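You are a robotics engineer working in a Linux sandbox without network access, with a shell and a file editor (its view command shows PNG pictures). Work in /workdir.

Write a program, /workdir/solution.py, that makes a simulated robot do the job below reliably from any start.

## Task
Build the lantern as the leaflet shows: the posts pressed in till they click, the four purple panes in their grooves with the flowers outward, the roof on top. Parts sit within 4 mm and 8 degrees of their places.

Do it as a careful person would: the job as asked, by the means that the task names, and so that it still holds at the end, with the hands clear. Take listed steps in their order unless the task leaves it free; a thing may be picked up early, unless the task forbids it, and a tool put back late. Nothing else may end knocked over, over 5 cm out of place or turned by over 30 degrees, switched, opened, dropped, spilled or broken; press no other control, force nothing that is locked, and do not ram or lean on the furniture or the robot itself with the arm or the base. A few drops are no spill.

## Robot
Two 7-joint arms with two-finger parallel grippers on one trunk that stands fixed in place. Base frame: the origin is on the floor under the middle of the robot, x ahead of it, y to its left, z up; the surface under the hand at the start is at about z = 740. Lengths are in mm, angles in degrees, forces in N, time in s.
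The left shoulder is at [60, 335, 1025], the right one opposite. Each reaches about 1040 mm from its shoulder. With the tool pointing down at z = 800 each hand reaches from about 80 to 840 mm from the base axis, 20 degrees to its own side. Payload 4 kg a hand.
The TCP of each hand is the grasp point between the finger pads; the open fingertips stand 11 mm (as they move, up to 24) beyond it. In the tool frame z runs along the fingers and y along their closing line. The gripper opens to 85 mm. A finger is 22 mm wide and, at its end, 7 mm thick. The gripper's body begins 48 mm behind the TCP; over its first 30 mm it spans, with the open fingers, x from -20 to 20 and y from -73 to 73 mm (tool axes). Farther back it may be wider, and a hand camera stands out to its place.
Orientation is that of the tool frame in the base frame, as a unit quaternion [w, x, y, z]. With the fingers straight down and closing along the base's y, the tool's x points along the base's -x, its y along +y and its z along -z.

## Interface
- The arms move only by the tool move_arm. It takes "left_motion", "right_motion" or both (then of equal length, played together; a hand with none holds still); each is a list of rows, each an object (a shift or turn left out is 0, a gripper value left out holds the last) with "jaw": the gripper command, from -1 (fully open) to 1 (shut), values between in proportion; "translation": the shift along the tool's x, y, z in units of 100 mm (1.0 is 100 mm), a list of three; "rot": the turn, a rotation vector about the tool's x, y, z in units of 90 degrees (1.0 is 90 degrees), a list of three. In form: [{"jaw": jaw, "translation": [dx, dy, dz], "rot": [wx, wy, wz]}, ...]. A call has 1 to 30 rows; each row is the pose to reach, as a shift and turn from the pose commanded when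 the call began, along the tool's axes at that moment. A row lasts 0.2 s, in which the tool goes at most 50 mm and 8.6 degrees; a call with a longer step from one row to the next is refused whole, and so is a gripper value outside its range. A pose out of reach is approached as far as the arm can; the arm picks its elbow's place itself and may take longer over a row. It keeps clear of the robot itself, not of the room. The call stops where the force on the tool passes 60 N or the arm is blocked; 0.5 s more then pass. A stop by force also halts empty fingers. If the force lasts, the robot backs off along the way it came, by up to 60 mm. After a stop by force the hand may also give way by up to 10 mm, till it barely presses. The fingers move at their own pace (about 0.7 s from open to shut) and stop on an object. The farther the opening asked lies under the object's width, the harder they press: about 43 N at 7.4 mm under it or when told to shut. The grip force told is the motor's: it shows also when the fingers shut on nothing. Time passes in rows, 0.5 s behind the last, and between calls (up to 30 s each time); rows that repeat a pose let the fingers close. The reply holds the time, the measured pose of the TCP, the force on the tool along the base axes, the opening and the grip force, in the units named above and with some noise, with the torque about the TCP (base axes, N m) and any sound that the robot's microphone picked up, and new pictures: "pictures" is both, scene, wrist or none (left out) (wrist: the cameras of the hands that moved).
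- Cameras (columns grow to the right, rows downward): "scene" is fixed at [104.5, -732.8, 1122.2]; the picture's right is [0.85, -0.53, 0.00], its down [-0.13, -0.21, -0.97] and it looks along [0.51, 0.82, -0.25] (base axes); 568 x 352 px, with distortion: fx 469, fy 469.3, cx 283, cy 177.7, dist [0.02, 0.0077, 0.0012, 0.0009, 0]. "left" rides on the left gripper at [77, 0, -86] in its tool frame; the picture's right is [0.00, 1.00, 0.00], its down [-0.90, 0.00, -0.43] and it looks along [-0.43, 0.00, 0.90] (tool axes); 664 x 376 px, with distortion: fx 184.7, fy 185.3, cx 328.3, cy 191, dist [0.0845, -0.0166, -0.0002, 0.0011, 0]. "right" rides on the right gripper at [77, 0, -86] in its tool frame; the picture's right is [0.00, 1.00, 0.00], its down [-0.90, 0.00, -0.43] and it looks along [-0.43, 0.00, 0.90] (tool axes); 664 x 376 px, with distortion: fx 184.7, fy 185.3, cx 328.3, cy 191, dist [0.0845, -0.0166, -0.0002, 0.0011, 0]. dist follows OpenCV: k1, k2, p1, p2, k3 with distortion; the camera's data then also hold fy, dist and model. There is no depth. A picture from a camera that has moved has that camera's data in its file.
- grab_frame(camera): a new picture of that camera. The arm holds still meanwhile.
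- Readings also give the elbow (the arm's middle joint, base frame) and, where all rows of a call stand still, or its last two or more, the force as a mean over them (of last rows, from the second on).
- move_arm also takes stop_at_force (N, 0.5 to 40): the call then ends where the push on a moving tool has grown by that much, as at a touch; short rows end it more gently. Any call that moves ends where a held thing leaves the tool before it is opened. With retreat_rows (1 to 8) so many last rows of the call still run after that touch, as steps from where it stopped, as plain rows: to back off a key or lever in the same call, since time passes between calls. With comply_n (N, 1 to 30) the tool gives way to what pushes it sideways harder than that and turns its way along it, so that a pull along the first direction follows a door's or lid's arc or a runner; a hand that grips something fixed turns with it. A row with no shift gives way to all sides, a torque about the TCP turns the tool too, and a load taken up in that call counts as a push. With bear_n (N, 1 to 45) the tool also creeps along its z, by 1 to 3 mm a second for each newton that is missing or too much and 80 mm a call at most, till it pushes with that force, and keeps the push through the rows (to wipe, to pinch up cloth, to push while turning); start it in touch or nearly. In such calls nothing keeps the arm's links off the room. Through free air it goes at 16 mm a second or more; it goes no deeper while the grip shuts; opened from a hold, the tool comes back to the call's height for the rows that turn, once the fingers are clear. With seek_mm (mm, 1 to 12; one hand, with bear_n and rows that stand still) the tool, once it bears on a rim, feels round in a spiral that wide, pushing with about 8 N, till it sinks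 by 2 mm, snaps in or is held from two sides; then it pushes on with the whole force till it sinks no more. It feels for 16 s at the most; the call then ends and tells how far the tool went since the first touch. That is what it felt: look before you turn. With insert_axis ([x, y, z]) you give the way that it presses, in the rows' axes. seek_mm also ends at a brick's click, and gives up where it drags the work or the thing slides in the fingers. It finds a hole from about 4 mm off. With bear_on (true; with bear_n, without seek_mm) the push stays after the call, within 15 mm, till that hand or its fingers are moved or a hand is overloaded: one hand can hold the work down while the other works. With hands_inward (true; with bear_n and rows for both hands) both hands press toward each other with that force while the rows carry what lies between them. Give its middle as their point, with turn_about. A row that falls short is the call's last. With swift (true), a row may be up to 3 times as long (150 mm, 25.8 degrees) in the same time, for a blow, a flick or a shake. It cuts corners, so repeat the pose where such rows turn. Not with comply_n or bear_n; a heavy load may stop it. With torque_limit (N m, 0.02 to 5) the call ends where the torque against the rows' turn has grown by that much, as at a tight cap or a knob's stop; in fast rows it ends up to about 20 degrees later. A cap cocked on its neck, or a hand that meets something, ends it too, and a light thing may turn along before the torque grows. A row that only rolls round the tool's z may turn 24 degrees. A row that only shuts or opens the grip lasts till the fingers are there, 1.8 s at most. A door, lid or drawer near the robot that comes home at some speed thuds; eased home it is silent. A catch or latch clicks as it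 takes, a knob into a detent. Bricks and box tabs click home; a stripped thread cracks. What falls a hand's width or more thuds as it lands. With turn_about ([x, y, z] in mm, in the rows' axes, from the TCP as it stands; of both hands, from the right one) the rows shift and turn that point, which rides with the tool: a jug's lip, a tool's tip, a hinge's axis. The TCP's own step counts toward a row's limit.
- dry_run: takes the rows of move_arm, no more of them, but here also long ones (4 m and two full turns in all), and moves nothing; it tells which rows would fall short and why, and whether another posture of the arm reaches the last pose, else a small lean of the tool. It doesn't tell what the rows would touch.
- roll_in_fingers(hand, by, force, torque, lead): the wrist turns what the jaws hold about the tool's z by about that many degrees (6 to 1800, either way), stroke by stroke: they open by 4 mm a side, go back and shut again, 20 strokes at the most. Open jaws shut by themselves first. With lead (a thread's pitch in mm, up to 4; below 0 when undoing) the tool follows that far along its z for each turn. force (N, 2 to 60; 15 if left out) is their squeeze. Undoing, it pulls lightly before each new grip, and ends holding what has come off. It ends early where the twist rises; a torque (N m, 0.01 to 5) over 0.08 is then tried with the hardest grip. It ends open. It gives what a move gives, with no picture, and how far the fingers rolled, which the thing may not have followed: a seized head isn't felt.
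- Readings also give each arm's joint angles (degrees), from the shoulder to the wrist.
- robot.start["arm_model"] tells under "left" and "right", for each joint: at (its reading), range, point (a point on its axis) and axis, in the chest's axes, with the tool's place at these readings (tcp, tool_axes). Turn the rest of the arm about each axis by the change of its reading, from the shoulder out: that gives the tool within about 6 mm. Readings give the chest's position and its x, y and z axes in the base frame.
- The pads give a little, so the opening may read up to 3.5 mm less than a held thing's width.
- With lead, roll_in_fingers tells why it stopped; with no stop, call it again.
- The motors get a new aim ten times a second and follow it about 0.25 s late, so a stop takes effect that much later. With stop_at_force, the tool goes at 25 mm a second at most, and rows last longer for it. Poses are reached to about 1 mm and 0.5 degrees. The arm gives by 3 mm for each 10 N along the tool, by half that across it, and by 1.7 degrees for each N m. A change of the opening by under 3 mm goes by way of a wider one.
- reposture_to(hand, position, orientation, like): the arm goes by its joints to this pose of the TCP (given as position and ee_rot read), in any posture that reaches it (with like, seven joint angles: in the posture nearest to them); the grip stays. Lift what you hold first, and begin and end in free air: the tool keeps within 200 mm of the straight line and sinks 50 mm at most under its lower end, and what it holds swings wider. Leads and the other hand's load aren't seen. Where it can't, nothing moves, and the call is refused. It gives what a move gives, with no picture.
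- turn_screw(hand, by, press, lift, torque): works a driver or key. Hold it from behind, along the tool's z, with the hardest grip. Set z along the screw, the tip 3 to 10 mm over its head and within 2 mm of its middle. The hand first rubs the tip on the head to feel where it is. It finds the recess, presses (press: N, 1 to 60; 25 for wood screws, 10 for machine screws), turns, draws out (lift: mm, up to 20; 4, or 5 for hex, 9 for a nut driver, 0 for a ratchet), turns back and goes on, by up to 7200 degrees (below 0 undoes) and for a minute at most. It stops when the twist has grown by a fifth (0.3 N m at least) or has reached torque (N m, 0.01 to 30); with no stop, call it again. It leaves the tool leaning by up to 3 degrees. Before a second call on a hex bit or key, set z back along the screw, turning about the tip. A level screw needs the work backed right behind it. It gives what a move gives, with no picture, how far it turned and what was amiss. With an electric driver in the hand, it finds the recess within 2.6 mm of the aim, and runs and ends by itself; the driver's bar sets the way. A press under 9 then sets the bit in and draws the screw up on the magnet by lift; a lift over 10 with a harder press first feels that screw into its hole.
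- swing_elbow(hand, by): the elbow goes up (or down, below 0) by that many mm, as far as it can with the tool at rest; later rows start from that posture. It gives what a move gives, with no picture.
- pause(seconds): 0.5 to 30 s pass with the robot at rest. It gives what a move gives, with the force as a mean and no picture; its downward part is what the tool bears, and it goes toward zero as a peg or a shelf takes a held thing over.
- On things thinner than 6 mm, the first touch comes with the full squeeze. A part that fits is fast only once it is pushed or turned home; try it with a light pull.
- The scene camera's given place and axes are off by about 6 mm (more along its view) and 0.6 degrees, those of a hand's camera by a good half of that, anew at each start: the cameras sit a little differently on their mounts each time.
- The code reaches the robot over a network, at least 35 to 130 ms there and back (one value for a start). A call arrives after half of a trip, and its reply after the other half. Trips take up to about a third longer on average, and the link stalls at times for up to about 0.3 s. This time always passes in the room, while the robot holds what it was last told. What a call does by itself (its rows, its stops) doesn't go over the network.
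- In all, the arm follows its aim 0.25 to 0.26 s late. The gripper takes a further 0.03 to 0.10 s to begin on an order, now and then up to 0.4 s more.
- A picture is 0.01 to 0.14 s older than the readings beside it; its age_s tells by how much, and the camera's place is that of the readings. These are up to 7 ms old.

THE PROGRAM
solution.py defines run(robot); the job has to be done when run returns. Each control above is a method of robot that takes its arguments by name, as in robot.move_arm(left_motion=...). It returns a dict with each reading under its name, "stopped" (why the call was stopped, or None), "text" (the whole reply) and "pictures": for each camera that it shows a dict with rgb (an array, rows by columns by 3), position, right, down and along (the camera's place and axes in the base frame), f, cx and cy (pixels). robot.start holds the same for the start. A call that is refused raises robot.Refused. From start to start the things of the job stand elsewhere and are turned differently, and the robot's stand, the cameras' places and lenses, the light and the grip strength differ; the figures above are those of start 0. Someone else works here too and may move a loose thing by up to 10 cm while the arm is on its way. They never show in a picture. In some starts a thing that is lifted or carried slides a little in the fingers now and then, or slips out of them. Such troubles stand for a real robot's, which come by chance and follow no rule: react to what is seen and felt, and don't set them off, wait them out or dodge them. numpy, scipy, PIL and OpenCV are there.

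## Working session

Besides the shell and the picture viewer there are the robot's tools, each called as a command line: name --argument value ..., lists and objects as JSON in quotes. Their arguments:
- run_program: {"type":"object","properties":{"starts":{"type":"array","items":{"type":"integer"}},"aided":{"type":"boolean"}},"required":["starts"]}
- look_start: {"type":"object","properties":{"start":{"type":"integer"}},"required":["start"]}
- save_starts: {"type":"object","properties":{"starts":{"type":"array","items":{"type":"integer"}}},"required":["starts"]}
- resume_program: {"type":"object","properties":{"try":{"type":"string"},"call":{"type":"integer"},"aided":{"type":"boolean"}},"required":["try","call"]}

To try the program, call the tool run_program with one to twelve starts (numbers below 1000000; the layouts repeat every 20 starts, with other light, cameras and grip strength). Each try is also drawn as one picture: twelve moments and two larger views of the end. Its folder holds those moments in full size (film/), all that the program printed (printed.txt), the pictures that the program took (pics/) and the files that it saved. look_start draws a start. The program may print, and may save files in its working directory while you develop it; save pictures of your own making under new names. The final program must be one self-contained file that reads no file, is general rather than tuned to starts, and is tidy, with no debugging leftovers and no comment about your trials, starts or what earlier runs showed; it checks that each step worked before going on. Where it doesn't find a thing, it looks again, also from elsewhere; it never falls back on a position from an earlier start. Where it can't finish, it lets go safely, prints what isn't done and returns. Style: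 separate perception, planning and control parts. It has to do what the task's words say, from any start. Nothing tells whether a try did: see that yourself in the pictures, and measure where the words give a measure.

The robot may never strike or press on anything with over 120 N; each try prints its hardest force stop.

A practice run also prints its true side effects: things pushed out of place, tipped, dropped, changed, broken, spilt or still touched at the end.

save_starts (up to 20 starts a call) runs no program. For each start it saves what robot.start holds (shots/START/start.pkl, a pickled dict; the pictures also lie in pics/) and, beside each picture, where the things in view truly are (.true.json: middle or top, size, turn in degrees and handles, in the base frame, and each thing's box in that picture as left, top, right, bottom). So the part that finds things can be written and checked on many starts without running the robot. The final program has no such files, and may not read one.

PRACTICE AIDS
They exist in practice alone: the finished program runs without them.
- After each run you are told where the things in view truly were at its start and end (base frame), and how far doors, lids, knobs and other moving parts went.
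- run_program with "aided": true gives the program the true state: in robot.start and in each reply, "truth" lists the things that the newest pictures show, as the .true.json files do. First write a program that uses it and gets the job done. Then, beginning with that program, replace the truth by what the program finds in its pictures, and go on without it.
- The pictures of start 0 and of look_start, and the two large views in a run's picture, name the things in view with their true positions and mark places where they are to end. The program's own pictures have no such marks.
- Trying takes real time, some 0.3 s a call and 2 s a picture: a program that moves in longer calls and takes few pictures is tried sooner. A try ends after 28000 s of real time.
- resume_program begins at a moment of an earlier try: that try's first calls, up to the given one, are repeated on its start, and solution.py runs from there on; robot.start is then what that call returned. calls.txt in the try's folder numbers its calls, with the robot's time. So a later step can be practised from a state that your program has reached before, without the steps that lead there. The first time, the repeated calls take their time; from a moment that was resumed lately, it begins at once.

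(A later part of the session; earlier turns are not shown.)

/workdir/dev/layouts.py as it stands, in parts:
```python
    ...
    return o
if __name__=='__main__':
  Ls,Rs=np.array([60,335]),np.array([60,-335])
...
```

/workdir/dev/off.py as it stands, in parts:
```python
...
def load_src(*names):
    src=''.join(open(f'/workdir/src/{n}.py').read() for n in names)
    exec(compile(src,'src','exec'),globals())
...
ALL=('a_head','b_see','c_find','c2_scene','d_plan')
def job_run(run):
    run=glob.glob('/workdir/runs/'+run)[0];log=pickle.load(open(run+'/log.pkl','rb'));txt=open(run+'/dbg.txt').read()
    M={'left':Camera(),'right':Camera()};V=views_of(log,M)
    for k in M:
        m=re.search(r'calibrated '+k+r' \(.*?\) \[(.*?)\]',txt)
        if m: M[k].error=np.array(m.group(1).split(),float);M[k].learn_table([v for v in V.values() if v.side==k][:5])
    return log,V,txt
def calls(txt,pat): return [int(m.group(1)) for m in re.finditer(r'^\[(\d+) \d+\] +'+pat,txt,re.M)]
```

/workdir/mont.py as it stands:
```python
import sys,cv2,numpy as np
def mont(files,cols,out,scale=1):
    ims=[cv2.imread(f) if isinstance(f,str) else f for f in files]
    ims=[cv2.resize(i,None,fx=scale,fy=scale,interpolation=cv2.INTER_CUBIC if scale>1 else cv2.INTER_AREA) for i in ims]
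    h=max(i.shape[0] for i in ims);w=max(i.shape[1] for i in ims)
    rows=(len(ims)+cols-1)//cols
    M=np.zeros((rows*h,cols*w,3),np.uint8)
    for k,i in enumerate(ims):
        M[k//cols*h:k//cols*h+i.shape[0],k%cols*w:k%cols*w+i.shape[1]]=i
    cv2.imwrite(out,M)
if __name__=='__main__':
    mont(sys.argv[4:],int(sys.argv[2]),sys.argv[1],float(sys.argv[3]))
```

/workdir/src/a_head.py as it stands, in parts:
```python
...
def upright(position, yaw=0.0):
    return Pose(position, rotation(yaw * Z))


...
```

```bash
cd /workdir; cat src/d_plan.py src/e_ctl.py
```

```text
# =============================================================================
# Planning: the arms
# =============================================================================

def tool_pose(position, yaw, lean=(0, 0, 0)):
    return Pose(position, rotation(lean) @ rotation(yaw * Z) @ DOWN)


def yaw_and_lean(tool):
    """Splits a tool's orientation into a yaw and a lean from straight down."""
    lean = unit(np.cross(-Z, tool.R[:, 2])) * angle_between(-Z, tool.R[:, 2])
    return heading((rotation(-lean) @ tool.R @ DOWN)[:, 0]), lean


class Workspace:
    """What one arm reaches, and how its last joint has to stand for a pose."""

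    def __init__(self, start, side):
        model = start["arm_model"][side]
        chest = Pose(start["chest position"], np.array(start["chest axes"], float).T)
        shoulder, elbow, wrist = (np.array(model["point"][k], float) for k in (1, 3, 5))
        upper, fore = np.linalg.norm(elbow - shoulder), np.linalg.norm(wrist - elbow)
        fold = np.radians(model["range"][3][1])
        self.sign = 1 if side == "left" else -1
        self.shoulder = chest(shoulder)
        self.hand_length = float(np.linalg.norm(np.array(model["tcp"]) - wrist))
        self.farthest = upper + fore - 10
        self.nearest = np.sqrt(upper ** 2 + fore ** 2 + 2 * upper * fore * np.cos(fold)) + 8

    def to_wrist(self, tool):
        return tool.t - self.hand_length * tool.R[:, 2] - self.shoulder

    def margin(self, tool):
        """How far inside the arm's reach the pose lies."""
        stretch = np.linalg.norm(self.to_wrist(tool))
        return min(self.farthest - stretch, stretch - self.nearest)

    def within_reach(self, tool):
        """The pose, drawn in toward the shoulder at its own height if the arm is too short for it."""
        v = self.to_wrist(tool)
        excess = np.hypot(v[0], v[1]) - np.sqrt(self.farthest ** 2 - v[2] ** 2)
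        return tool.shifted(-max(excess, 0) * direction(heading(v)))

    def roll(self, tool):
        """The last joint's angle for the pose, roughly."""
        return wrap(180 - self.sign * (yaw_and_lean(tool)[0] - heading(self.to_wrist(tool))))

    def unwound_yaw(self, tool, roll=None):
        """The tool's yaw, counted so that the last joint never passes its stop."""
        roll = self.roll(tool) if roll is None else roll
        rough = heading(self.to_wrist(tool)) + self.sign * (180 - roll)
        return rough + wrap(yaw_and_lean(tool)[0] - rough)

    def strain(self, tool):
        """A cost that is high near the arm's limits and lowest with the camera to the side."""
        roll = self.roll(tool)
        return max(0, abs(roll) - 140) * 1.5 + max(0, 8 - self.margin(tool)) * 3 + abs(roll - 100) / 100

    def way_up(self, tool, height):
        rise = max(height - tool.t[2], 0)
        return [self.within_reach(tool.shifted(z * Z)).t for z in np.linspace(0, rise, int(rise / 38) + 2)[1:]]

    def route(self, start, goal, height):
        """Points up, across at the height and down, each with the share of the turn made by then."""
        up, down = self.way_up(start, height), self.way_up(goal, height)[::-1]
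        return [(point, 0.0) for point in up] + [(point, 1.0) for point in down + [goal.t]]

    def park_pose(self):
        return tool_pose([340, 470 * self.sign, 1090], 75 * self.sign)

    def survey_poses(self, attempt):
        """Poses that show the arm's side of the table; each attempt has other ones."""
        spots = [(330, 280, 1085, 90), (430, 470, 1085, 90), (600, 320, 1060, 90), (430, 190, 1085, 90), (480, 50, 1050, 30)]
        if attempt % 2:
            spots = [(480, 520, 1030, 130), (350, 380, 1040, 10), (620, 400, 1020, 0), (560, 170, 1030, 60), (380, 20, 1030, -20)]
        return [self.within_reach(tool_pose([x, self.sign * y, z], self.sign * yaw)) for x, y, z, yaw in spots]

    def calibration_poses(self, base):
        """Poses that show the base close up from three sides."""
        bearing, poses = heading(base.t - self.shoulder), []
        for yaw, lean in ((70, 20), (170, 10), (270, 20)):
            tool = tool_pose([0, 0, 0], bearing + self.sign * yaw, -lean * direction(bearing + 90))
            poses.append(tool.shifted(base.t - tool(225 * unit([-.25, 0, 1]) + CAMERA_PLACE)))
        return poses


# =============================================================================
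# Planning: the parts
# =============================================================================

# Nothing on the table reaches up to this height while the lantern has no roof.
CLEAR_HEIGHT = 908.0

# How a shape is handled: the arm on whose side it is expected, the height of the grip on it, its
# width there, the opening that goes over it, the turns that the grip may have and that leave the
# part as it is, how far over its seat it is lined up, and the force that tells it is down.
Handling = namedtuple("Handling", "side grip width opening grip_turns symmetry hover force")
QUARTERS, ANY_TURN = range(0, 360, 90), range(0, 360, 15)
HANDLING = {POST.name: Handling("left", -12, 2 * POST_HALF, 38, QUARTERS, QUARTERS, 22, 8),
            CANDLE.name: Handling("left", 32, 2 * CANDLE_RADIUS, 55, ANY_TURN, ANY_TURN, 16, 3),
            SHADE.name: Handling("left", 50, 2 * SHADE_RADIUS, 72, ANY_TURN, ANY_TURN, 16, 3),
            PANE.name: Handling("right", 45, PANE_THICKNESS, 24, (0, 180), (0,), 100, 4),
            ROOF.name: Handling("left", 49, 2 * KNOB_RADIUS, 50, QUARTERS, QUARTERS, 20, 4)}


def leaflet(base, spaces):
    """The parts at their places in the base's frame, in the order of building; far ones come first."""
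    def far_first(parts, side):
        return sorted(parts, key=lambda p: -np.linalg.norm(base(p.pose.t) - spaces[side].shoulder))

    posts = [Part(POST, Pose(corner + POST_BODY * Z)) for corner in corners()]
    panes = [Part(PANE, upright(SOCKET_OFFSET * out + PANE_RADIUS * Z, heading(out) - 90)) for out, _ in sides()]
    panes.sort(key=lambda p: -base(p.pose.t)[0])
    return (far_first(posts, HANDLING[POST.name].side) + [Part(CANDLE, Pose()), Part(SHADE, Pose())]
            + panes + [Part(ROOF, Pose(POST_BODY * Z))])


def box_corners(part):
    return part.pose([c for box in part.shape.boxes for c in itertools.product(*zip(*box))])


def obstacle_points(parts, near):
    points = np.vstack([pose(grid_in_box(*box, 6)) for shape, pose in parts for box in shape.boxes])
    return points[np.linalg.norm((points - near)[:, :2], axis=1) < 140]


def clearance(tool, opening, obstacles):
    """The least distance from the hand to the obstacle points, as it comes down along its fingers."""
    if not len(obstacles):
        return np.inf
    local = tool.inverse()(obstacles)
    return min(np.linalg.norm(np.maximum(np.maximum(np.array([*low[:2], -200]) - local, local - high), 0), axis=1).min()
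               for low, high in hand_boxes(opening))


def cost(space, tool, opening, obstacles):
    return space.strain(tool) + 4 * max(0, 15 - clearance(tool, opening, obstacles))


def seats(held, place):
    """The tool's poses that put the held part at the place."""
    return [place @ turn(a * Z) @ held.pose.inverse() for a in HANDLING[held.shape.name].symmetry]


def plan_grip(space, part, place, others):
    """The tool's pose in the part's frame that suits both picking it up and setting it in."""
    handling, obstacles = HANDLING[part.shape.name], obstacle_points(others, part.pose.t)

    def total(grip):
        return (cost(space, part.pose @ grip, handling.opening, obstacles)
                + min(map(space.strain, seats(Part(part.shape, grip.inverse()), place))))

    return min((upright(handling.grip * Z, a) @ Pose(R=DOWN) for a in handling.grip_turns), key=total)


def plan_seat_turn(space, held, place, others):
    """Which of the part's equal turns to set it in with."""
    handling, obstacles = HANDLING[held.shape.name], obstacle_points(others, place.t)
    costs = [cost(space, seat, handling.opening, obstacles) for seat in seats(held, place)]
    return turn(handling.symmetry[int(np.argmin(costs))] * Z)


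def as_gripped(tool, part, grip):
    """The part in the tool's frame once the fingers have centred it between them."""
    held, meant = tool.inverse() @ part.pose, grip.inverse()
    free = (0, 1, 1) if part.shape is ROOF else (0, 1, 0)
    return Part(part.shape, Pose(held.t * (1, 0, 1), rotation(rotation_vector(held.R @ meant.R.T) * free) @ meant.R))


def carry_height(held):
    """The TCP's height at which the held part passes over everything."""
    return CLEAR_HEIGHT + (max(box_corners(held)[:, 2].max(), 24) if held else 24)


def raised(tool, height):
    return tool.shifted(max(height - tool.t[2], 0) * Z)


def look_offset(space, shape, pose):
    """How far aside the hand has to be to see a part at the pose, if not right over it."""
    if shape is PANE:
        return 60 * pose.R[:, 1] * np.sign(pose.R[:, 1] @ (space.shoulder - pose.t))
    return np.zeros(3)


def reach_margin(spaces, base):
    """How far inside the arms' reach the hardest step of the building lies."""
    margins = []
    for shape, pose in leaflet(base, spaces):
        handling = HANDLING[shape.name]
        for height in (0, handling.hover + 3):
            margins.append(spaces[handling.side].margin(base @ pose @ Pose((handling.grip + height) * Z, DOWN)))
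    return min(margins)


def plan_slide(spaces, base, clutter, loose):
    """A short shift over bare table that brings the lantern within reach, or nearest to it."""
    def gap(points, shift):
        return np.abs(base.shifted(shift).inverse()(points)[:, :2]).max(1, initial=0).min(initial=200) - PLATE_HALF

    parts = np.vstack([np.empty((0, 3)), *map(box_corners, loose)])
    best, best_score = np.zeros(3), min(reach_margin(spaces, base), 10)
    for bearing in range(90, 271, 10):
        for length in range(10, 161, 10):
            shift = length * direction(bearing)
            room, elbow_room = gap(clutter, shift), gap(parts, shift)
            if min(room, elbow_room) < min(6, gap(clutter, 0 * shift) - 1):
                break
            score = (min(reach_margin(spaces, base.shifted(shift)), 10) - length / 30
                     - max(0, 20 - room) / 4 - max(0, 50 - elbow_room) / 4)
            if score > best_score:
                best, best_score = shift, score
    return best


# =============================================================================
# Control
# =============================================================================

class Trouble(Exception):
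    """A step did not go as planned."""


class Lost(Trouble):
    """The part is no longer in the fingers."""


class Hand:
    """One arm with its gripper and camera. All moves start from the measured pose."""

    def __init__(self, robot, side):
        self.robot, self.side = robot, side
        self.space = Workspace(robot.start, side)
        self.camera = Camera()
        self.held = None
        self.clicked = False
        self._note(robot.start)

    def _note(self, reply):
        w, x, y, z = reply[f"{self.side}_ee_rot"]
        self.reply = reply
        self.pose = Pose(reply[f"{self.side}_position"], Rotation.from_quat([x, y, z, w]).as_matrix())
        self.opening = reply[f"{self.side}_width"]
        self.force = np.array(reply.get(f"{self.side}_mean force", reply[f"{self.side}_force"]))
        self.joints = reply[f"{self.side}_joint angles"]
        self.clicked |= "snap" in str(reply.get("heard"))

    def _send(self, poses, opening=None, **options):
        """Plays the poses as one call; tells whether it ran to its end."""
        inverse = self.pose.inverse()
        rows = []
        for pose in poses:
            step = inverse @ pose
            rows.append({"translation": (step.t / 100).tolist(), "rot": (rotation_vector(step.R) / 90).tolist()})
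            if opening is not None:
                rows[-1]["jaw"] = float(np.clip(1 - 2 * opening / FULL_OPENING, -1, 1))
        self._note(self.robot.move_arm(**{f"{self.side}_motion": rows}, **options))
        stopped = self.reply["stopped"]
        if self.held and ("left the tool" in str(stopped) or not self.grips(self.held.shape)):
            shape, self.held = self.held.shape, None
            raise Lost(f"the {shape.name} left the fingers")
        return not stopped

    def _rows(self, waypoints, goal, pace):
        """Poses a row apart through the waypoints, each a point and a share of the turn to the goal."""
        first = np.r_[self.space.unwound_yaw(self.pose, self.joints[6]), yaw_and_lean(self.pose)[1]]
        last = np.r_[self.space.unwound_yaw(goal), yaw_and_lean(goal)[1]]
        if self.pose.angle(goal) < 20 and self.pose.distance(goal) < 150:
            last[0] = first[0] + wrap(last[0] - first[0])
        states = np.array([np.r_[self.pose.t, first]]
                          + [np.r_[point, first + share * (last - first)] for point, share in waypoints])
        steps = np.diff(states, axis=0)
        lengths = np.maximum(np.linalg.norm(steps[:, :3], axis=1) / pace,
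                             np.linalg.norm(steps[:, 3:], axis=1) / 7.5)
        poses = []
        for state, step, length in zip(states, steps, lengths):
            count = int(np.ceil(length - .02))
            for k in range(1, count + 1):
                s = state + step * k / count
                poses.append(tool_pose(s[:3], s[3], s[4:]))
        return poses or [goal]

    def _follow(self, poses, opening=None, picture=False, **options):
        for k in range(0, len(poses), 27):
            rows, is_last = poses[k:k + 27], k + 27 >= len(poses)
            if is_last and picture:
                options["pictures"] = "wrist"
            if not self._send(rows + rows[-1:] * (2 if is_last and picture else 1), opening, **options):
                return False
        return True

    def _move(self, plan, goal, opening=None, picture=False, **options):
        """Follows the planned rows, once more if the arm falls short; gives the view if asked for one."""
        for _ in range(2):
            if not self._follow(plan(), opening, picture, **options):
                raise Trouble(f"the {self.side} arm was stopped: {self.reply['stopped']}")
            if self.pose.distance(goal) < 8 and self.pose.angle(goal) < 4:
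                return self._view() if picture else None
            plan = lambda: self._rows([(goal.t, 1.0)], goal, 20)
        raise Trouble(f"the {self.side} arm fell short of its goal")

    def _view(self):
        return View(self.reply["pictures"][self.side], self.pose.t, self.opening, self.camera)

    def go(self, goal, pace=40, **options):
        """Straight to the goal."""
        return self._move(lambda: self._rows([(goal.t, 1.0)], goal, pace), goal, **options)

    def creep(self, goal, **options):
        """Straight to the goal through tight places; a touch on the way is trouble."""
        return self.go(goal, 5, stop_at_force=6, **options)

    def travel(self, goal, height=0.0, **options):
        """To the goal by way of a height that clears everything."""
        height = max(height, carry_height(self.held))
        return self._move(lambda: self._rows(self.space.route(self.pose, goal, height), goal, 40), goal, **options)

    def rise(self, offset, pace=20, **options):
        return self.go(self.space.within_reach(self.pose.shifted(offset * Z)), pace, **options)

    def settle(self, goal, tolerance, tries):
        """Corrects the pose till it is within the tolerance across."""
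        for _ in range(tries):
            if np.linalg.norm((self.pose.t - goal.t)[:2]) < tolerance and self.pose.distance(goal) < 2.5:
                break
            self.go(goal, pace=8)

    def feel(self, offset, force, pace):
        """Moves by the offset till the push has grown by the force; tells whether it touched."""
        count = int(np.ceil(np.linalg.norm(offset) / pace))
        poses = [self.pose.shifted(np.array(offset) * k / count) for k in range(1, count + 1)]
        return not self._follow(poses, stop_at_force=force)

    def grips(self, shape):
        width = HANDLING[shape.name].width
        return max(width - 4, width / 2) < self.opening < width + 3

    def set_opening(self, opening):
        self.held = None
        self._send([self.pose] * 3, opening)

    def is_wound_up(self):
        """Whether the shoulder's joints have drifted far from the posture with the elbow up."""
        return abs(self.joints[2]) > 65 or self.joints[1] < -10

    def take_posture(self, goal):
        """Goes to the goal with the elbow up."""
        x, y, z, w = Rotation.from_matrix(goal.R).as_quat()
        bearing = -self.space.sign * heading(self.space.to_wrist(goal))
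        self._note(self.robot.reposture_to(
            hand=self.side, position=goal.t.tolist(), orientation=[w, x, y, z],
            like=[bearing, 5, 0, 100, 0, 75, self.space.roll(goal)]))
```

```bash
cd /workdir; cat src/f_job.py; cat dev/build.py dev/wrap.py dev/off.py dev/job3.py
```

```text
# =============================================================================
# The job
# =============================================================================

class Job:
    """Builds the lantern part by part; one arm works while the other is parked."""

    def __init__(self, robot):
        self.hands = {side: Hand(robot, side) for side in ("left", "right")}
        self.spaces = {side: hand.space for side, hand in self.hands.items()}
        self.scene = Scene()
        self.hand = None
        self.to_do = [POST] * 4 + [CANDLE, SHADE] + [PANE] * 4 + [ROOF]

    def use(self, side):
        if self.hand is not self.hands[side] or self.hand.is_wound_up():
            self.park()
            self.hand = self.hands[side]
            self.hand.take_posture(self.hand.space.park_pose())
        return self.hand

    def park(self):
        if self.hand:
            self.hand.travel(self.hand.space.park_pose(), 1000)
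            self.hand = None

    # ---- Looking

    def survey(self, side, attempt):
        hand = self.use(side)
        return [hand.travel(pose, picture=True) for pose in hand.space.survey_poses(attempt)]

    def get_bearings(self, side):
        """Surveys one arm's side, calibrates its camera on the base and notes the parts there."""
        hand, scene = self.use(side), self.scene
        for attempt in range(4):
            views = self.survey(side, attempt)
            hand.camera.learn_table(views)
            if (scene.base is None or attempt) and not scene.find_base(views):
                continue
            close = [hand.go(pose, picture=True) for pose in hand.space.calibration_poses(scene.base)]
            base, supports = calibrate(views + close, scene.base)
            dbg('calibrated', side, base, hand.camera.error, np.array(supports))
            if len(supports) and min(supports[-len(close):]) > .55:
                scene.base = upright([*base.t[:2], TABLE_Z + BASE_HEIGHT], base.yaw)
                for shape in {s.name: s for s in self.to_do if HANDLING[s.name].side == side}.values():
                    scene.take_stock(views, shape, self.to_do.count(shape))
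                return views + close
            hand.camera.error = np.zeros(6)
        raise Trouble("the base was not found")

    def locate(self, shape):
        """A loose part of the shape, the nearest to the robot; looks for one if none is known."""
        sides = sorted(self.hands, key=lambda side: side != HANDLING[shape.name].side)
        for side, attempt in itertools.product(sides, range(2)):
            if any(p.shape is shape for p in self.scene.loose):
                break
            self.scene.take_stock(self.survey(side, attempt), shape, self.to_do.count(shape))
        parts = [p for p in self.scene.loose if p.shape is shape]
        if not parts:
            raise Trouble(f"no {shape.name} was found")
        return min(parts, key=lambda p: p.pose.t[0])

    def sight_lantern(self, view):
        """Updates the lantern's place, looking round for it if it has moved; tells whether it had."""
        hand, scene = self.hand, self.scene
        covers = lambda v: [Part(hand.held.shape, v.tool @ hand.held.pose)] if hand.held else []
        if scene.track([view], covers(view)):
            return False
        for attempt in range(2):
            views = [hand.travel(pose, picture=True) for pose in hand.space.survey_poses(attempt)[-3:]]
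            if scene.find_base(views):
                return True
        raise Trouble("the lantern was not found again")

    # ---- Working

    def bring_base_near(self, views):
        """Slides the base by its ring if the arms would not reach all its places."""
        scene, clutter = self.scene, cluttered_places(views, self.scene.base)
        for _ in range(3):
            dbg('margin', reach_margin(self.spaces, scene.base))
            if reach_margin(self.spaces, scene.base) > 0:
                return
            shift = plan_slide(self.spaces, scene.base, clutter, scene.loose)
            dbg('slide', shift)
            if not shift.any():
                return
            hand = self.use(min(self.hands, key=lambda side: np.linalg.norm(scene.base.t - self.spaces[side].shoulder)))
            yaw = heading(scene.base.t - hand.space.shoulder) + 80 * hand.space.sign
            in_ring = lambda height: tool_pose(scene.base.t + (fingertip(0) + height) * Z, yaw)
            if self.sight_lantern(hand.travel(in_ring(70), opening=0, picture=True)):
                continue
            hand.creep(in_ring(8))
            if hand.feel(-14 * Z, 3, 1.2) and hand.pose.t[2] < in_ring(RING_HEIGHT / 2).t[2]:
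                dbg(' in ring', hand.pose.t - in_ring(0).t, hand.force)
                hand.go(hand.pose.shifted(1.0 * Z))
                start = hand.pose.t
                hand.feel(shift + 7 * unit(shift), 15, 5)
                dbg(' dragged', hand.pose.t - start, hand.force)
                hand.go(hand.pose.shifted(-3 * unit(shift)))
                scene.base = scene.base.shifted((hand.pose.t - start) * (1, 1, 0) - 4 * unit(shift))
            self.sight_lantern(hand.rise(90, picture=True))

    def pick(self, step):
        """Picks up a part for the step."""
        scene, handling = self.scene, HANDLING[step.shape.name]
        part = self.locate(step.shape)
        hand = self.use(handling.side)
        grip_on = lambda p: plan_grip(hand.space, p, scene.base @ step.pose, scene.besides(p) + [])
        lookout = raised(part.pose @ grip_on(part), carry_height(None)).shifted(look_offset(hand.space, *part))
        views = [hand.travel(hand.space.within_reach(lookout), opening=handling.opening, picture=True)]
        part = scene.confirm(part, views)
        if part is None:
            raise Trouble(f"the {step.shape.name} is not where it was")
        grip = grip_on(part)
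        hand.travel(hand.space.within_reach(raised(part.pose @ grip, carry_height(None))))
        top = box_corners(Part(part.shape, Pose()))[:, 2].max()
        views.append(hand.creep(part.pose @ grip.shifted((top + 34 - handling.grip) * Z), picture=True))
        if part.shape is not PANE:
            part = scene.confirm(part, views)
            if part is None:
                raise Trouble(f"the {step.shape.name} is not where it was")
        hand.creep(part.pose @ grip)
        hand.settle(part.pose @ grip, 1.0, 2)
        hand.set_opening(0)
        scene.forget(part)
        dbg('grip', hand.pose, hand.opening, hand.force)
        if not hand.grips(part.shape):
            raise Trouble(f"the fingers missed the {part.shape.name}")
        hand.held = as_gripped(hand.pose, part, grip)
        hand.rise(25, 10)

    def line_up(self, step):
        """Brings the held part over its place; gives the tool's pose that seats it."""
        hand, scene, handling = self.hand, self.scene, HANDLING[step.shape.name]
        for _ in range(3):
            place = step.pose @ plan_seat_turn(hand.space, hand.held, scene.base @ step.pose, scene.lantern())
            seat = lambda held: scene.base @ place @ held.pose.inverse()
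            above = lambda: raised(seat(hand.held), carry_height(hand.held))
            lookout = above()
            if step.shape is ROOF:
                lookout = lookout.shifted(look_aside(hand.space, lookout))
            if self.sight_lantern(hand.travel(hand.space.within_reach(lookout), picture=True)):
                continue
            if step.shape is ROOF:
                hand.travel(above())
            view = hand.creep(seat(hand.held).shifted(handling.hover * Z), picture=True)
            held = measure_held(view, hand.held)
            if step.shape is not ROOF and self.sight_lantern(view):
                continue
            return seat(held)
        raise Trouble("the lantern does not stay in sight")

    def lower(self, shape, seat):
        """Lowers the held part by touch; tells whether it went home."""
        hand, handling = self.hand, HANDLING[shape.name]
        above_seat = lambda: hand.pose.t[2] - seat.t[2]
        hand.settle(seat.shifted(handling.hover * Z), .6, 4)
        dbg(' settled', hand.pose.t - seat.t)
        hand.clicked = False
        touched = shape is PANE and hand.feel(-(above_seat() - 10) * Z, handling.force, 3.4)
        touched = touched or hand.feel(-(above_seat() + 8) * Z, handling.force, 1.4)
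        dbg(' felt', touched, hand.pose.t - seat.t, hand.force)
        if shape is POST:
            for force in (12, 18):
                if not hand.clicked and above_seat() < 6:
                    hand.feel(-10 * Z, force, 1.3)
                    dbg(' pushed', hand.pose.t - seat.t, hand.force)
            return hand.clicked
        return touched and above_seat() < (18 if shape is PANE else 3.5)

    def set_in(self, step):
        """Sets the held part in its place, lets go and checks it."""
        hand, scene, handling = self.hand, self.scene, HANDLING[step.shape.name]
        for dx, dy in ((0, 0), (0, 0), (1.5, 0), (-1.5, 0), (0, 1.5), (0, -1.5)):
            seat = self.line_up(step).nudged([dx, dy, 0, 0, 0, 0])
            if self.lower(step.shape, seat):
                break
            hand.go(Pose([*hand.pose.t[:2], seat.t[2] + handling.hover], hand.pose.R), 10)
        else:
            raise Trouble(f"the {step.shape.name} does not go in")
        hand.set_opening(handling.opening)
        hand.rise(45, 12)
        lookout = raised(hand.pose, carry_height(None) + 45 * (step.shape is ROOF))
        if step.shape is PANE:
            lookout = lookout.shifted(90 * (scene.base @ step.pose).R[:, 1])
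        view = hand.travel(hand.space.within_reach(lookout), picture=True)
        scene.built.append(step)
        if step.shape is not ROOF:
            scene.track([view])
        if not scene.inspect([view], step):
            dbg('  NOT SEATED')

    def install(self, step):
        for attempt in range(2):
            try:
                if not (self.hand and self.hand.held):
                    self.pick(step)
                self.set_in(step)
                self.to_do.remove(step.shape)
                return
            except Trouble as trouble:
                dbg('TROUBLE', step.shape.name, trouble)
                if attempt == 1 and not isinstance(trouble, Lost):
                    raise
                if isinstance(trouble, Lost):
                    dbg('LOST'); self.hand.set_opening(85); self.survey('left', 0); self.survey('right', 0); raise
                if not self.hand.held:
                    self.hand.set_opening(HANDLING[step.shape.name].opening)
                self.hand.rise(30)
                side = self.hand.side
                self.park()
                self.use(side)

    def build(self):
        for hand in self.hands.values():
            hand.take_posture(hand.space.park_pose())
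        views = self.get_bearings("left") + self.get_bearings("right")
        self.bring_base_near(views)
        for step in leaflet(self.scene.base, self.spaces):
            self.install(step)
        self.park()


def look_aside(space, tool):
    """The shift that takes a held roof out of the camera's sight of the lantern."""
    return min((220 * tool.R[:, 1] * sign for sign in (-1, 1)), key=lambda way: way @ (tool.t - space.shoulder))


def run(robot):
    job = Job(robot)
    try:
        job.build()
    except Trouble as trouble:
        print(f"Not done: {trouble}; still missing: {', '.join(shape.name for shape in job.to_do)}.")
import sys,re
names=['a_head','b_see','c_find','c2_scene','d_plan','e_ctl','f_job']
s=''.join(open(f'/workdir/src/{n}.py').read() for n in names)
if sys.argv[1:]==['final']:
    s=''.join(l for l in s.splitlines(True) if not l.lstrip().startswith('dbg('))
    assert 'dbg' not in s
else:
    s+='\nCALLS,SECS=900,2400\n'+''.join(open(f).read() for f in sys.argv[1:])+open('/workdir/dev/wrap.py').read()
compile(s,'solution.py','exec')
open('/workdir/solution.py','w').write(s);print(len(s.splitlines()),'lines')

# ---- development wrapper
import time as _time, pickle as _pickle, traceback as _tb
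np.set_printoptions(precision=2, suppress=True, linewidth=200)
class _Budget(BaseException): pass
class _Proxy:
    def __init__(s, robot, calls, secs):
        s._r = robot; s.start = robot.start; s.Refused = robot.Refused
        s.log = [('start', {}, s._strip(robot.start))]; s.n = 0; s.calls = calls; s.end = _time.time() + secs
    def _strip(s, o):
        o = dict(o)
        if o.get('pictures'):
            o['pictures'] = {c: {k: (cv2.imencode('.png', v)[1] if k == 'rgb' else v) for k, v in p.items()} for c, p in o['pictures'].items()}
        return o
    def __getattr__(s, name):
        f = getattr(s._r, name)
        def g(**kw):
            s.n += 1
            if s.n > s.calls or _time.time() > s.end: raise _Budget()
            o = f(**kw); s.last = o
            s.log.append((name, kw, s._strip(o) if isinstance(o, dict) else o))
            if isinstance(o, dict) and ('heard' in o.get('text', '') or o.get('stopped')):
                dbg('  >>', *[l for l in o['text'].split('\n') if 'heard' in l], (o.get('stopped') or '').replace('the force on the tool changed by as much as was asked', 'TOUCH').split(';')[0])
            return o
        return g
PX = [None]; _F = open('dbg.txt', 'w')
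def dbg(*a):
    p = PX[0]
    print('[%d %.0f]' % (p.n, getattr(p, 'last', p.start).get('time', 0)), *[('(%s y%.1f t%.1f)' % (np.round(x.t, 1), x.yaw, x.tilt) if isinstance(x, Pose) else round(float(x), 2) if isinstance(x, (float, np.floating)) else x) for x in a], file=_F, flush=True)
_run = run
def run(robot):
    p = PX[0] = _Proxy(robot, CALLS, SECS); t = _time.time()
    try: _run(p)
    except _Budget: print('BUDGET')
    except Exception: print(_tb.format_exc())
    _pickle.dump(p.log, open('log.pkl', 'wb'))
    dbg('calls', p.n, 'wall', round(_time.time() - t), 'cpu', round(_time.process_time()))
import sys,pickle,glob,json,time
sys.path.insert(0,'/workdir')
from mont import mont
def load_src(*names):
    src=''.join(open(f'/workdir/src/{n}.py').read() for n in names)
    exec(compile(src,'src','exec'),globals())
def draw(view,fits,scale=2,crop=None):
    im=cv2.resize(view.rgb[...,::-1].astype(np.uint8),None,fx=scale,fy=scale,interpolation=cv2.INTER_CUBIC)
    pts=[]
    for f in fits:
        for p in f.probes:
            if p.view is view and len(p.points):
                off,fd=p.peaks();px=view.project(f.pose(p.points));pts.append(px)
                for q,o,g in zip(px,off,fd):
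                    cv2.circle(im,tuple(int(v) for v in np.rint(((q+.5)*scale-.5)*8)),8,(0,255,0) if g and abs(o)<1 else (255,0,255),-1,cv2.LINE_AA,3)
    if crop and pts:
        c=(np.vstack(pts).min(0)+np.vstack(pts).max(0))/2*scale
        im=cv2.getRectSubPix(im,(crop,crop),tuple(np.rint(c).astype(float)))
    return im
def P(p): return f'{np.round(p.t,1)} yaw {p.yaw:.1f} tilt {p.tilt:.1f}'
def load_log(run):
    return pickle.load(open(f'/workdir/runs/{run}/log.pkl','rb'))
def views_of(log,mounts):
    V={}
    for i,(m,kw,o) in enumerate(log):
        if i and isinstance(o,dict):
            for c,p in (o.get('pictures') or {}).items():
                if c in mounts:
                    p=dict(p,rgb=cv2.imdecode(p['rgb'],1))
                    v=View(p,np.array(o[c+'_position']),o[c+'_width'],mounts[c]);v.side=c;v.i=i;v.truth=o.get('truth');V[i]=v
    return V
def tr(log,name,i=0): return [t for t in log[i][2]['truth'] if name in t['name']]
def calibrated(run):
    log=load_log(run);e,t,y=pickle.load(open(f'/workdir/dev/cal_{run}.pkl','rb'))
    M={'left':Camera(),'right':Camera()}
    for k in M: M[k].error=e[k]
    return log,views_of(log,M),upright(t,y)
def overlay(view,model,pose,half=50,scale=5,covers=(),centre=None):
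    p=Probe(view,model,pose,3,covers)
    c=np.rint(view.project(pose(centre)) if centre is not None else (p.pixels.min(0)+p.pixels.max(0))/2)
    im=cv2.getRectSubPix(view.rgb[...,::-1].astype(np.uint8),(2*half+1,2*half+1),tuple(c))
    im=cv2.resize(im,None,fx=scale,fy=scale,interpolation=cv2.INTER_CUBIC)
    off,fd=p.peaks()
    for q,o,g in zip(p.pixels,off,fd):
        q=(q-c+half+.5)*scale-.5
        cv2.circle(im,tuple(int(v) for v in np.rint(q*8)),10,(0,255,0) if g and abs(o)<1 else (255,0,255),-1,cv2.LINE_AA,3)
    return im
import re,os
def survey_run(s):
    run=glob.glob(f'/workdir/runs/00[89]_start{s}')[0];log=pickle.load(open(run+'/log.pkl','rb'))
    M={'left':Camera(),'right':Camera()};V=views_of(log,M)
    txt=open(run+'/dbg.txt').read() if os.path.exists(run+'/dbg.txt') else open(run+'/printed.txt').read()
    E={k:np.array(re.search(r'\] '+k+r' \(.*?\) \[(.*?)\]',txt).group(1).split(),float) for k in M}
    T={}
    for m,kw,o in log:
        for t in o.get('truth') or []:
            if not any(np.linalg.norm(np.subtract(t['centre'],u['centre']))<5 for u in T.get(t['name'],[])): T.setdefault(t['name'],[]).append(t)
    return [v for v in V.values() if v.side=='left'],[v for v in V.values() if v.side=='right'],M,E,T
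ALL=('a_head','b_see','c_find','c2_scene','d_plan')
def job_run(run):
    run=glob.glob('/workdir/runs/'+run)[0];log=pickle.load(open(run+'/log.pkl','rb'));txt=open(run+'/dbg.txt').read()
    M={'left':Camera(),'right':Camera()};V=views_of(log,M)
    for k in M:
        m=re.search(r'calibrated '+k+r' \(.*?\) \[(.*?)\]',txt)
        if m: M[k].error=np.array(m.group(1).split(),float);M[k].learn_table([v for v in V.values() if v.side==k][:5])
    return log,V,txt
def calls(txt,pat): return [int(m.group(1)) for m in re.finditer(r'^\[(\d+) \d+\] +'+pat,txt,re.M)]

def run(robot):
    job=Job(robot);sc=job.scene
    for hand in job.hands.values(): hand.take_posture(hand.space.park_pose())
    job.get_bearings('left');rng=np.random.default_rng(int(robot.start['left_position'][0]*10))
    steps=leaflet(sc.base,job.spaces)
    for k in range(4):
        step=steps[rng.integers(4)]
        try: job.pick(step)
        except Trouble as t:
            dbg('TROUBLE',t);job.hand.set_opening(40);job.hand.rise(30);continue
        h=job.hand
        seat=sc.base@step.pose@plan_seat_turn(h.space,h.held,sc.base@step.pose,sc.lantern())@h.held.pose.inverse()
        goal=h.space.within_reach(raised(seat,carry_height(h.held)))
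        rows=h._rows(h.space.route(h.pose,goal,carry_height(h.held)),goal,40)
        n=rng.integers(1,len(rows));h.held=None
        inv=h.pose.inverse();R=[]
        for j,p in enumerate(rows[:min(n+3,30)]):
            s=inv@p;R.append({'translation':(s.t/100).tolist(),'rot':(rotation_vector(s.R)/90).tolist(),'jaw':1.0 if j<n else .45})
        h._note(robot.move_arm(left_motion=R));dbg('DROP',h.pose)
        h.travel(h.space.within_reach(raised(h.pose,1060)),opening=85)
        job.survey('left',0);dbg('SURVEYED')
```

```bash
cd /workdir; ls runs | tail -30; cat dev/pics.py; cat > dev/drops.py <<'E'
from off import *
import off
load_src(*ALL); from off import *
off.dbg=lambda *a:None
def cases(pat='012_*'):
    for run in sorted(glob.glob('/workdir/runs/'+pat)):
        name=run.split('/')[-1]
        if not os.path.exists(run+'/log.pkl'): continue
        log,V,txt=job_run(name)
        m=re.search(r'calibrated left \(\[(.*?)\] y(.*?) t',txt)
        base=upright(np.array(m.group(1).split(),float),float(m.group(2)))
        for n in calls(txt,'SURVEYED'):
            vs=[V[i] for i in sorted(V) if i<=n][-5:]
            T=[]
            for v in vs:
                for t in v.truth or []:
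                    if 'post' in t['name'] and not any(np.linalg.norm(np.subtract(t['centre'],u['centre']))<3 for u in T): T.append(t)
            yield name,n,vs,base,T
if __name__=='__main__':
    for name,n,vs,base,T in cases():
        print(name,n,[(t['name'],np.round(t['centre']).tolist(),t.get('tilt'),t.get('yaw')) for t in T])
    print(T[0])
E
cd dev; timeout 200 python3 drops.py | cut -c1-330
```

```text
009_start38
009_start39
010_start40
010_start41
010_start42
010_start43
010_start44
010_start45
011_start46
011_start47
011_start48
011_start49
011_start50
011_start51
011_start52
011_start53
011_start54
011_start55
011_start56
011_start57
012_start0
012_start1
012_start12
012_start14
012_start3
012_start4
012_start6
012_start7
012_start8
012_start9
import pickle,sys,cv2,numpy as np
sys.path.insert(0,'/workdir')
from mont import mont
# usage: run out cols scale idx...   (idx may be a:b)
log=pickle.load(open(sys.argv[1]+'/log.pkl','rb'))
ims=[]
idx=[]
for a in sys.argv[5:]:
    idx+=list(range(*map(int,a.split(':')))) if ':' in a else [int(a)]
for i in idx:
    o=log[i][2]
    if isinstance(o,dict):
      for c,p in (o.get('pictures') or {}).items():
        im=cv2.imdecode(p['rgb'],1)[...,::-1].copy()
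        cv2.putText(im,f'{i}{c[0]}',(4,16),0,.55,(0,0,255),2);ims.append(im)
mont(ims,int(sys.argv[3]),sys.argv[2],float(sys.argv[4]))
012_start0 26 [('grooved post', [414.0, 372.0, 821.0], 0, -97.0), ('grooved post', [465.0, 202.0, 749.0], 90, -156.0), ('grooved post', [489.0, 363.0, 821.0], 0, -97.0), ('grooved post', [493.0, 286.0, 822.0], 12, -97.0), ('post board', [536.0, 377.0, 750.0], 0, -97.0)]
012_start0 39 [('grooved post', [531.0, 167.0, 749.0], 90, -131.0), ('grooved post', [463.0, 199.0, 749.0], 90, 103.0), ('grooved post', [489.0, 363.0, 821.0], 0, -97.0), ('grooved post', [493.0, 286.0, 822.0], 12, -97.0), ('post board', [536.0, 377.0, 750.0], 0, -97.0)]
012_start0 56 [('grooved post', [531.0, 167.0, 749.0], 90, -132.0), ('grooved post', [463.0, 199.0, 749.0], 90, 163.0), ('grooved post', [695.0, 187.0, 764.0], 90, -61.0), ('grooved post', [493.0, 286.0, 822.0], 12, -97.0), ('post board', [536.0, 377.0, 750.0], 0, -97.0)]
012_start1 26 [('grooved post', [339.0, 360.0, 821.0], 0, -95.0), ('grooved post', [306.0, 178.0, 811.0], 0, -124.0), ('grooved post', [414.0, 354.0, 821.0], 0, -95.0), ('grooved post', [408.0, 279.0, 821.0], 0, -95.0), ('post board', [460.0, 370.0, 750.0], 0, -95.0)]
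012_start1 39 [('grooved post', [322.0, 248.0, 764.0], 103, 140.0), ('grooved post', [333.0, 121.0, 761.0], 79, 177.0), ('grooved post', [414.0, 354.0, 821.0], 0, -95.0), ('grooved post', [408.0, 279.0, 821.0], 0, -95.0), ('post board', [460.0, 370.0, 750.0], 0, -95.0)]
012_start1 52 [('grooved post', [322.0, 248.0, 764.0], 103, 140.0), ('grooved post', [333.0, 121.0, 761.0], 79, 177.0), ('grooved post', [414.0, 354.0, 821.0], 0, -95.0), ('grooved post', [376.0, 132.0, 811.0], 0, -121.0), ('post board', [460.0, 370.0, 750.0], 0, -95.0)]
012_start1 66 [('grooved post', [322.0, 248.0, 764.0], 103, 140.0), ('grooved post', [333.0, 121.0, 761.0], 79, 177.0), ('grooved post', [356.0, 64.0, 829.0], 0, -140.0), ('grooved post', [376.0, 132.0, 811.0], 0, -121.0), ('post board', [460.0, 370.0, 750.0], 0, -95.0)]
012_start12 24 [('grooved post', [270.0, 290.0, 821.0], 0, -90.0), ('grooved post', [264.0, 69.0, 749.0], 90, 25.0), ('grooved post', [345.0, 290.0, 821.0], 0, -90.0), ('grooved post', [345.0, 215.0, 821.0], 0, -90.0), ('post board', [390.0, 310.0, 750.0], 0, -90.0)]
012_start12 38 [('grooved post', [460.0, 57.0, 767.0], 90, -139.0), ('grooved post', [264.0, 69.0, 749.0], 90, 25.0), ('grooved post', [345.0, 290.0, 821.0], 0, -90.0), ('grooved post', [345.0, 215.0, 821.0], 0, -90.0), ('post board', [390.0, 310.0, 750.0], 0, -90.0)]
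012_start12 52 [('grooved post', [460.0, 57.0, 767.0], 90, -139.0), ('grooved post', [263.0, 70.0, 749.0], 90, 25.0), ('grooved post', [345.0, 290.0, 821.0], 0, -90.0), ('grooved post', [340.0, 60.0, 749.0], 90, 146.0), ('post board', [390.0, 310.0, 750.0], 0, -90.0)]
012_start12 65 [('grooved post', [460.0, 57.0, 767.0], 90, -139.0), ('grooved post', [263.0, 70.0, 749.0], 90, 25.0), ('grooved post', [460.0, -138.0, 763.0], 96, -139.0), ('grooved post', [340.0, 60.0, 749.0], 90, 146.0), ('post board', [390.0, 310.0, 750.0], 0, -90.0)]
012_start14 25 [('grooved post', [315.0, -88.0, 767.0], 90, -3.0), ('grooved post', [270.0, 215.0, 821.0], 0, -90.0), ('grooved post', [345.0, 290.0, 821.0], 0, -90.0), ('grooved post', [345.0, 215.0, 821.0], 0, -90.0), ('post board', [390.0, 310.0, 750.0], 0, -90.0)]
012_start14 40 [('grooved post', [315.0, -88.0, 767.0], 90, -3.0), ('grooved post', [174.0, 244.0, 753.0], 94, -180.0), ('grooved post', [345.0, 290.0, 821.0], 0, -90.0), ('grooved post', [345.0, 215.0, 821.0], 0, -90.0), ('post board', [390.0, 310.0, 750.0], 0, -90.0), ('grooved post', [171.0, 244.0, 753.0], 94, -180.0)]
012_start14 53 [('grooved post', [315.0, -88.0, 767.0], 90, -3.0), ('grooved post', [169.0, 245.0, 753.0], 94, -180.0), ('grooved post', [345.0, 290.0, 821.0], 0, -90.0), ('grooved post', [376.0, -33.0, 770.0], 86, -131.0), ('post board', [390.0, 310.0, 750.0], 0, -90.0)]
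012_start14 66 [('grooved post', [315.0, -88.0, 767.0], 90, -3.0), ('grooved post', [169.0, 245.0, 752.0], 92, -179.0), ('grooved post', [393.0, 379.0, 764.0], 90, -5.0), ('grooved post', [376.0, -33.0, 770.0], 86, -131.0), ('post board', [390.0, 310.0, 750.0], 0, -90.0)]
012_start3 24 [('grooved post', [600.0, 42.0, 767.0], 90, 1.0), ('grooved post', [470.0, 365.0, 821.0], 0, -90.0), ('grooved post', [545.0, 440.0, 821.0], 0, -90.0), ('grooved post', [545.0, 365.0, 821.0], 0, -90.0), ('post board', [590.0, 460.0, 750.0], 0, -90.0)]
012_start3 37 [('grooved post', [600.0, 42.0, 767.0], 90, 1.0), ('grooved post', [418.0, 117.0, 9.0], 90, 19.0), ('grooved post', [545.0, 440.0, 821.0], 0, -90.0), ('grooved post', [545.0, 365.0, 821.0], 0, -90.0), ('post board', [590.0, 460.0, 750.0], 0, -90.0)]
012_start3 51 [('grooved post', [600.0, 42.0, 767.0], 90, -4.0), ('grooved post', [418.0, 117.0, 9.0], 90, 19.0), ('grooved post', [545.0, 440.0, 821.0], 0, -90.0), ('grooved post', [639.0, 224.0, 749.0], 90, 49.0), ('post board', [590.0, 460.0, 750.0], 0, -90.0)]
012_start3 65 [('grooved post', [600.0, 42.0, 767.0], 90, -4.0), ('grooved post', [418.0, 117.0, 9.0], 90, 19.0), ('grooved post', [557.0, 518.0, 764.0], 96, 90.0), ('grooved post', [639.0, 224.0, 749.0], 90, 49.0), ('post board', [590.0, 460.0, 750.0], 0, -90.0)]
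012_start4 25 [('grooved post', [467.0, 228.0, 821.0], 0, -93.0), ('grooved post', [461.0, 139.0, 822.0], 12, -93.0), ('grooved post', [541.0, 224.0, 821.0], 0, -93.0), ('grooved post', [537.0, 149.0, 821.0], 0, -93.0), ('post board', [588.0, 241.0, 750.0], 0, -93.0)]
012_start4 40 [('grooved post', [619.0, 73.0, 749.0], 90, -58.0), ('grooved post', [461.0, 139.0, 822.0], 12, -93.0), ('grooved post', [541.0, 224.0, 821.0], 0, -93.0), ('grooved post', [537.0, 149.0, 821.0], 0, -93.0), ('post board', [588.0, 241.0, 750.0], 0, -93.0)]
012_start4 54 [('grooved post', [619.0, 73.0, 749.0], 90, -58.0), ('grooved post', [462.0, 140.0, 822.0], 11, -93.0), ('grooved post', [542.0, 239.0, 822.0], 13, -93.0), ('grooved post', [532.0, 191.0, 814.0], 40, -98.0), ('post board', [588.0, 241.0, 750.0], 0, -93.0)]
012_start6 24 [('grooved post', [314.0, 339.0, 821.0], 0, -90.0), ('grooved post', [285.0, -96.0, 749.0], 90, -142.0), ('grooved post', [389.0, 338.0, 821.0], 0, -90.0), ('grooved post', [388.0, 263.0, 821.0], 0, -90.0), ('post board', [434.0, 358.0, 750.0], 0, -90.0)]
012_start6 38 [('grooved post', [356.0, 251.0, 757.0], 90, -98.0), ('grooved post', [285.0, -96.0, 749.0], 90, -142.0), ('grooved post', [389.0, 338.0, 821.0], 0, -90.0), ('grooved post', [388.0, 263.0, 821.0], 0, -95.0), ('post board', [434.0, 358.0, 750.0], 0, -90.0)]
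012_start6 51 [('grooved post', [356.0, 251.0, 757.0], 90, -98.0), ('grooved post', [285.0, -96.0, 749.0], 90, -142.0), ('grooved post', [389.0, 338.0, 821.0], 0, -90.0), ('grooved post', [362.0, 147.0, 749.0], 90, 144.0), ('post board', [434.0, 358.0, 750.0], 0, -90.0)]
012_start6 64 [('grooved post', [356.0, 251.0, 757.0], 90, -98.0), ('grooved post', [285.0, -96.0, 749.0], 90, -142.0), ('grooved post', [265.0, 87.0, 756.0], 103, 0.0), ('grooved post', [362.0, 147.0, 749.0], 90, 136.0), ('post board', [434.0, 358.0, 750.0], 0, -90.0)]
012_start7 24 [('grooved post', [355.0, 401.0, 757.0], 90, -83.0), ('grooved post', [370.0, 265.0, 821.0], 0, -90.0), ('grooved post', [445.0, 340.0, 821.0], 0, -90.0), ('grooved post', [445.0, 265.0, 821.0], 0, -90.0), ('post board', [490.0, 360.0, 750.0], 0, -90.0)]
012_start7 37 [('grooved post', [355.0, 401.0, 757.0], 90, -83.0), ('grooved post', [351.0, 117.0, 749.0], 90, -1.0), ('grooved post', [445.0, 340.0, 821.0], 0, -90.0), ('grooved post', [445.0, 265.0, 821.0], 0, -90.0), ('post board', [490.0, 360.0, 750.0], 0, -90.0)]
012_start7 51 [('grooved post', [355.0, 401.0, 757.0], 90, -83.0), ('grooved post', [351.0, 117.0, 749.0], 90, -1.0), ('grooved post', [445.0, 340.0, 821.0], 0, -90.0), ('grooved post', [430.0, 260.0, 822.0], 14, -89.0), ('post board', [490.0, 360.0, 750.0], 0, -90.0)]
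012_start7 64 [('grooved post', [354.0, 403.0, 757.0], 90, -85.0), ('grooved post', [351.0, 117.0, 749.0], 90, -1.0), ('grooved post', [113.0, 361.0, 9.0], 90, 142.0), ('grooved post', [431.0, 259.0, 822.0], 14, -89.0), ('post board', [490.0, 360.0, 750.0], 0, -90.0)]
012_start8 26 [('grooved post', [518.0, 172.0, 749.0], 90, 165.0), ('grooved post', [459.0, 279.0, 821.0], 0, -89.0), ('grooved post', [533.0, 355.0, 821.0], 0, -89.0), ('grooved post', [534.0, 280.0, 821.0], 0, -89.0), ('post board', [578.0, 375.0, 750.0], 0, -89.0)]
012_start8 40 [('grooved post', [518.0, 172.0, 749.0], 90, 165.0), ('grooved post', [620.0, 46.0, 769.0], 90, -141.0), ('grooved post', [533.0, 355.0, 821.0], 0, -89.0), ('grooved post', [534.0, 280.0, 821.0], 0, -89.0), ('post board', [578.0, 375.0, 750.0], 0, -89.0)]
012_start8 55 [('grooved post', [518.0, 172.0, 749.0], 90, 165.0), ('grooved post', [620.0, 46.0, 769.0], 90, -141.0), ('grooved post', [537.0, 343.0, 832.0], 0, -100.0), ('grooved post', [534.0, 280.0, 821.0], 0, -89.0), ('post board', [578.0, 375.0, 750.0], 0, -89.0)]
012_start8 68 [('grooved post', [518.0, 172.0, 749.0], 90, 165.0), ('grooved post', [620.0, 46.0, 769.0], 90, -141.0), ('grooved post', [537.0, 343.0, 832.0], 0, -100.0), ('grooved post', [458.0, 281.0, 770.0], 90, -90.0), ('post board', [578.0, 375.0, 750.0], 0, -89.0)]
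012_start9 25 [('grooved post', [320.0, 340.0, 821.0], 0, -90.0), ('grooved post', [534.0, 53.0, 766.0], 105, -115.0), ('grooved post', [395.0, 340.0, 821.0], 0, -90.0), ('grooved post', [395.0, 265.0, 821.0], 0, -90.0), ('post board', [440.0, 360.0, 750.0], 0, -90.0)]
012_start9 38 [('grooved post', [481.0, 197.0, 754.0], 94, 35.0), ('grooved post', [534.0, 53.0, 766.0], 105, -115.0), ('grooved post', [395.0, 340.0, 821.0], 0, -90.0), ('grooved post', [395.0, 265.0, 821.0], 0, -90.0), ('post board', [440.0, 360.0, 750.0], 0, -90.0)]
012_start9 51 [('grooved post', [481.0, 197.0, 754.0], 94, 35.0), ('grooved post', [534.0, 53.0, 766.0], 105, -115.0), ('grooved post', [496.0, 345.0, 765.0], 82, -86.0), ('grooved post', [395.0, 265.0, 821.0], 0, -90.0), ('post board', [440.0, 360.0, 750.0], 0, -90.0)]
012_start9 65 [('grooved post', [481.0, 197.0, 754.0], 94, 35.0), ('grooved post', [533.0, 27.0, 761.0], 100, -100.0), ('grooved post', [496.0, 345.0, 765.0], 82, -86.0), ('grooved post', [587.0, 84.0, 749.0], 90, -101.0), ('post board', [440.0, 360.0, 750.0], 0, -90.0)]
{'name': 'grooved post', 'centre': [481.0, 197.0, 754.0], 'size': [18.0, 18.0, 143.0], 'yaw': 35.0, 'tilt': 94, 'foot_top_z': [739.0, 769.0]}
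```

```bash
cd /workdir; timeout 60 python3 dev/pics.py runs/012_start12 v/a.png 2 1.5 61:66
```

```text
(no output)
```

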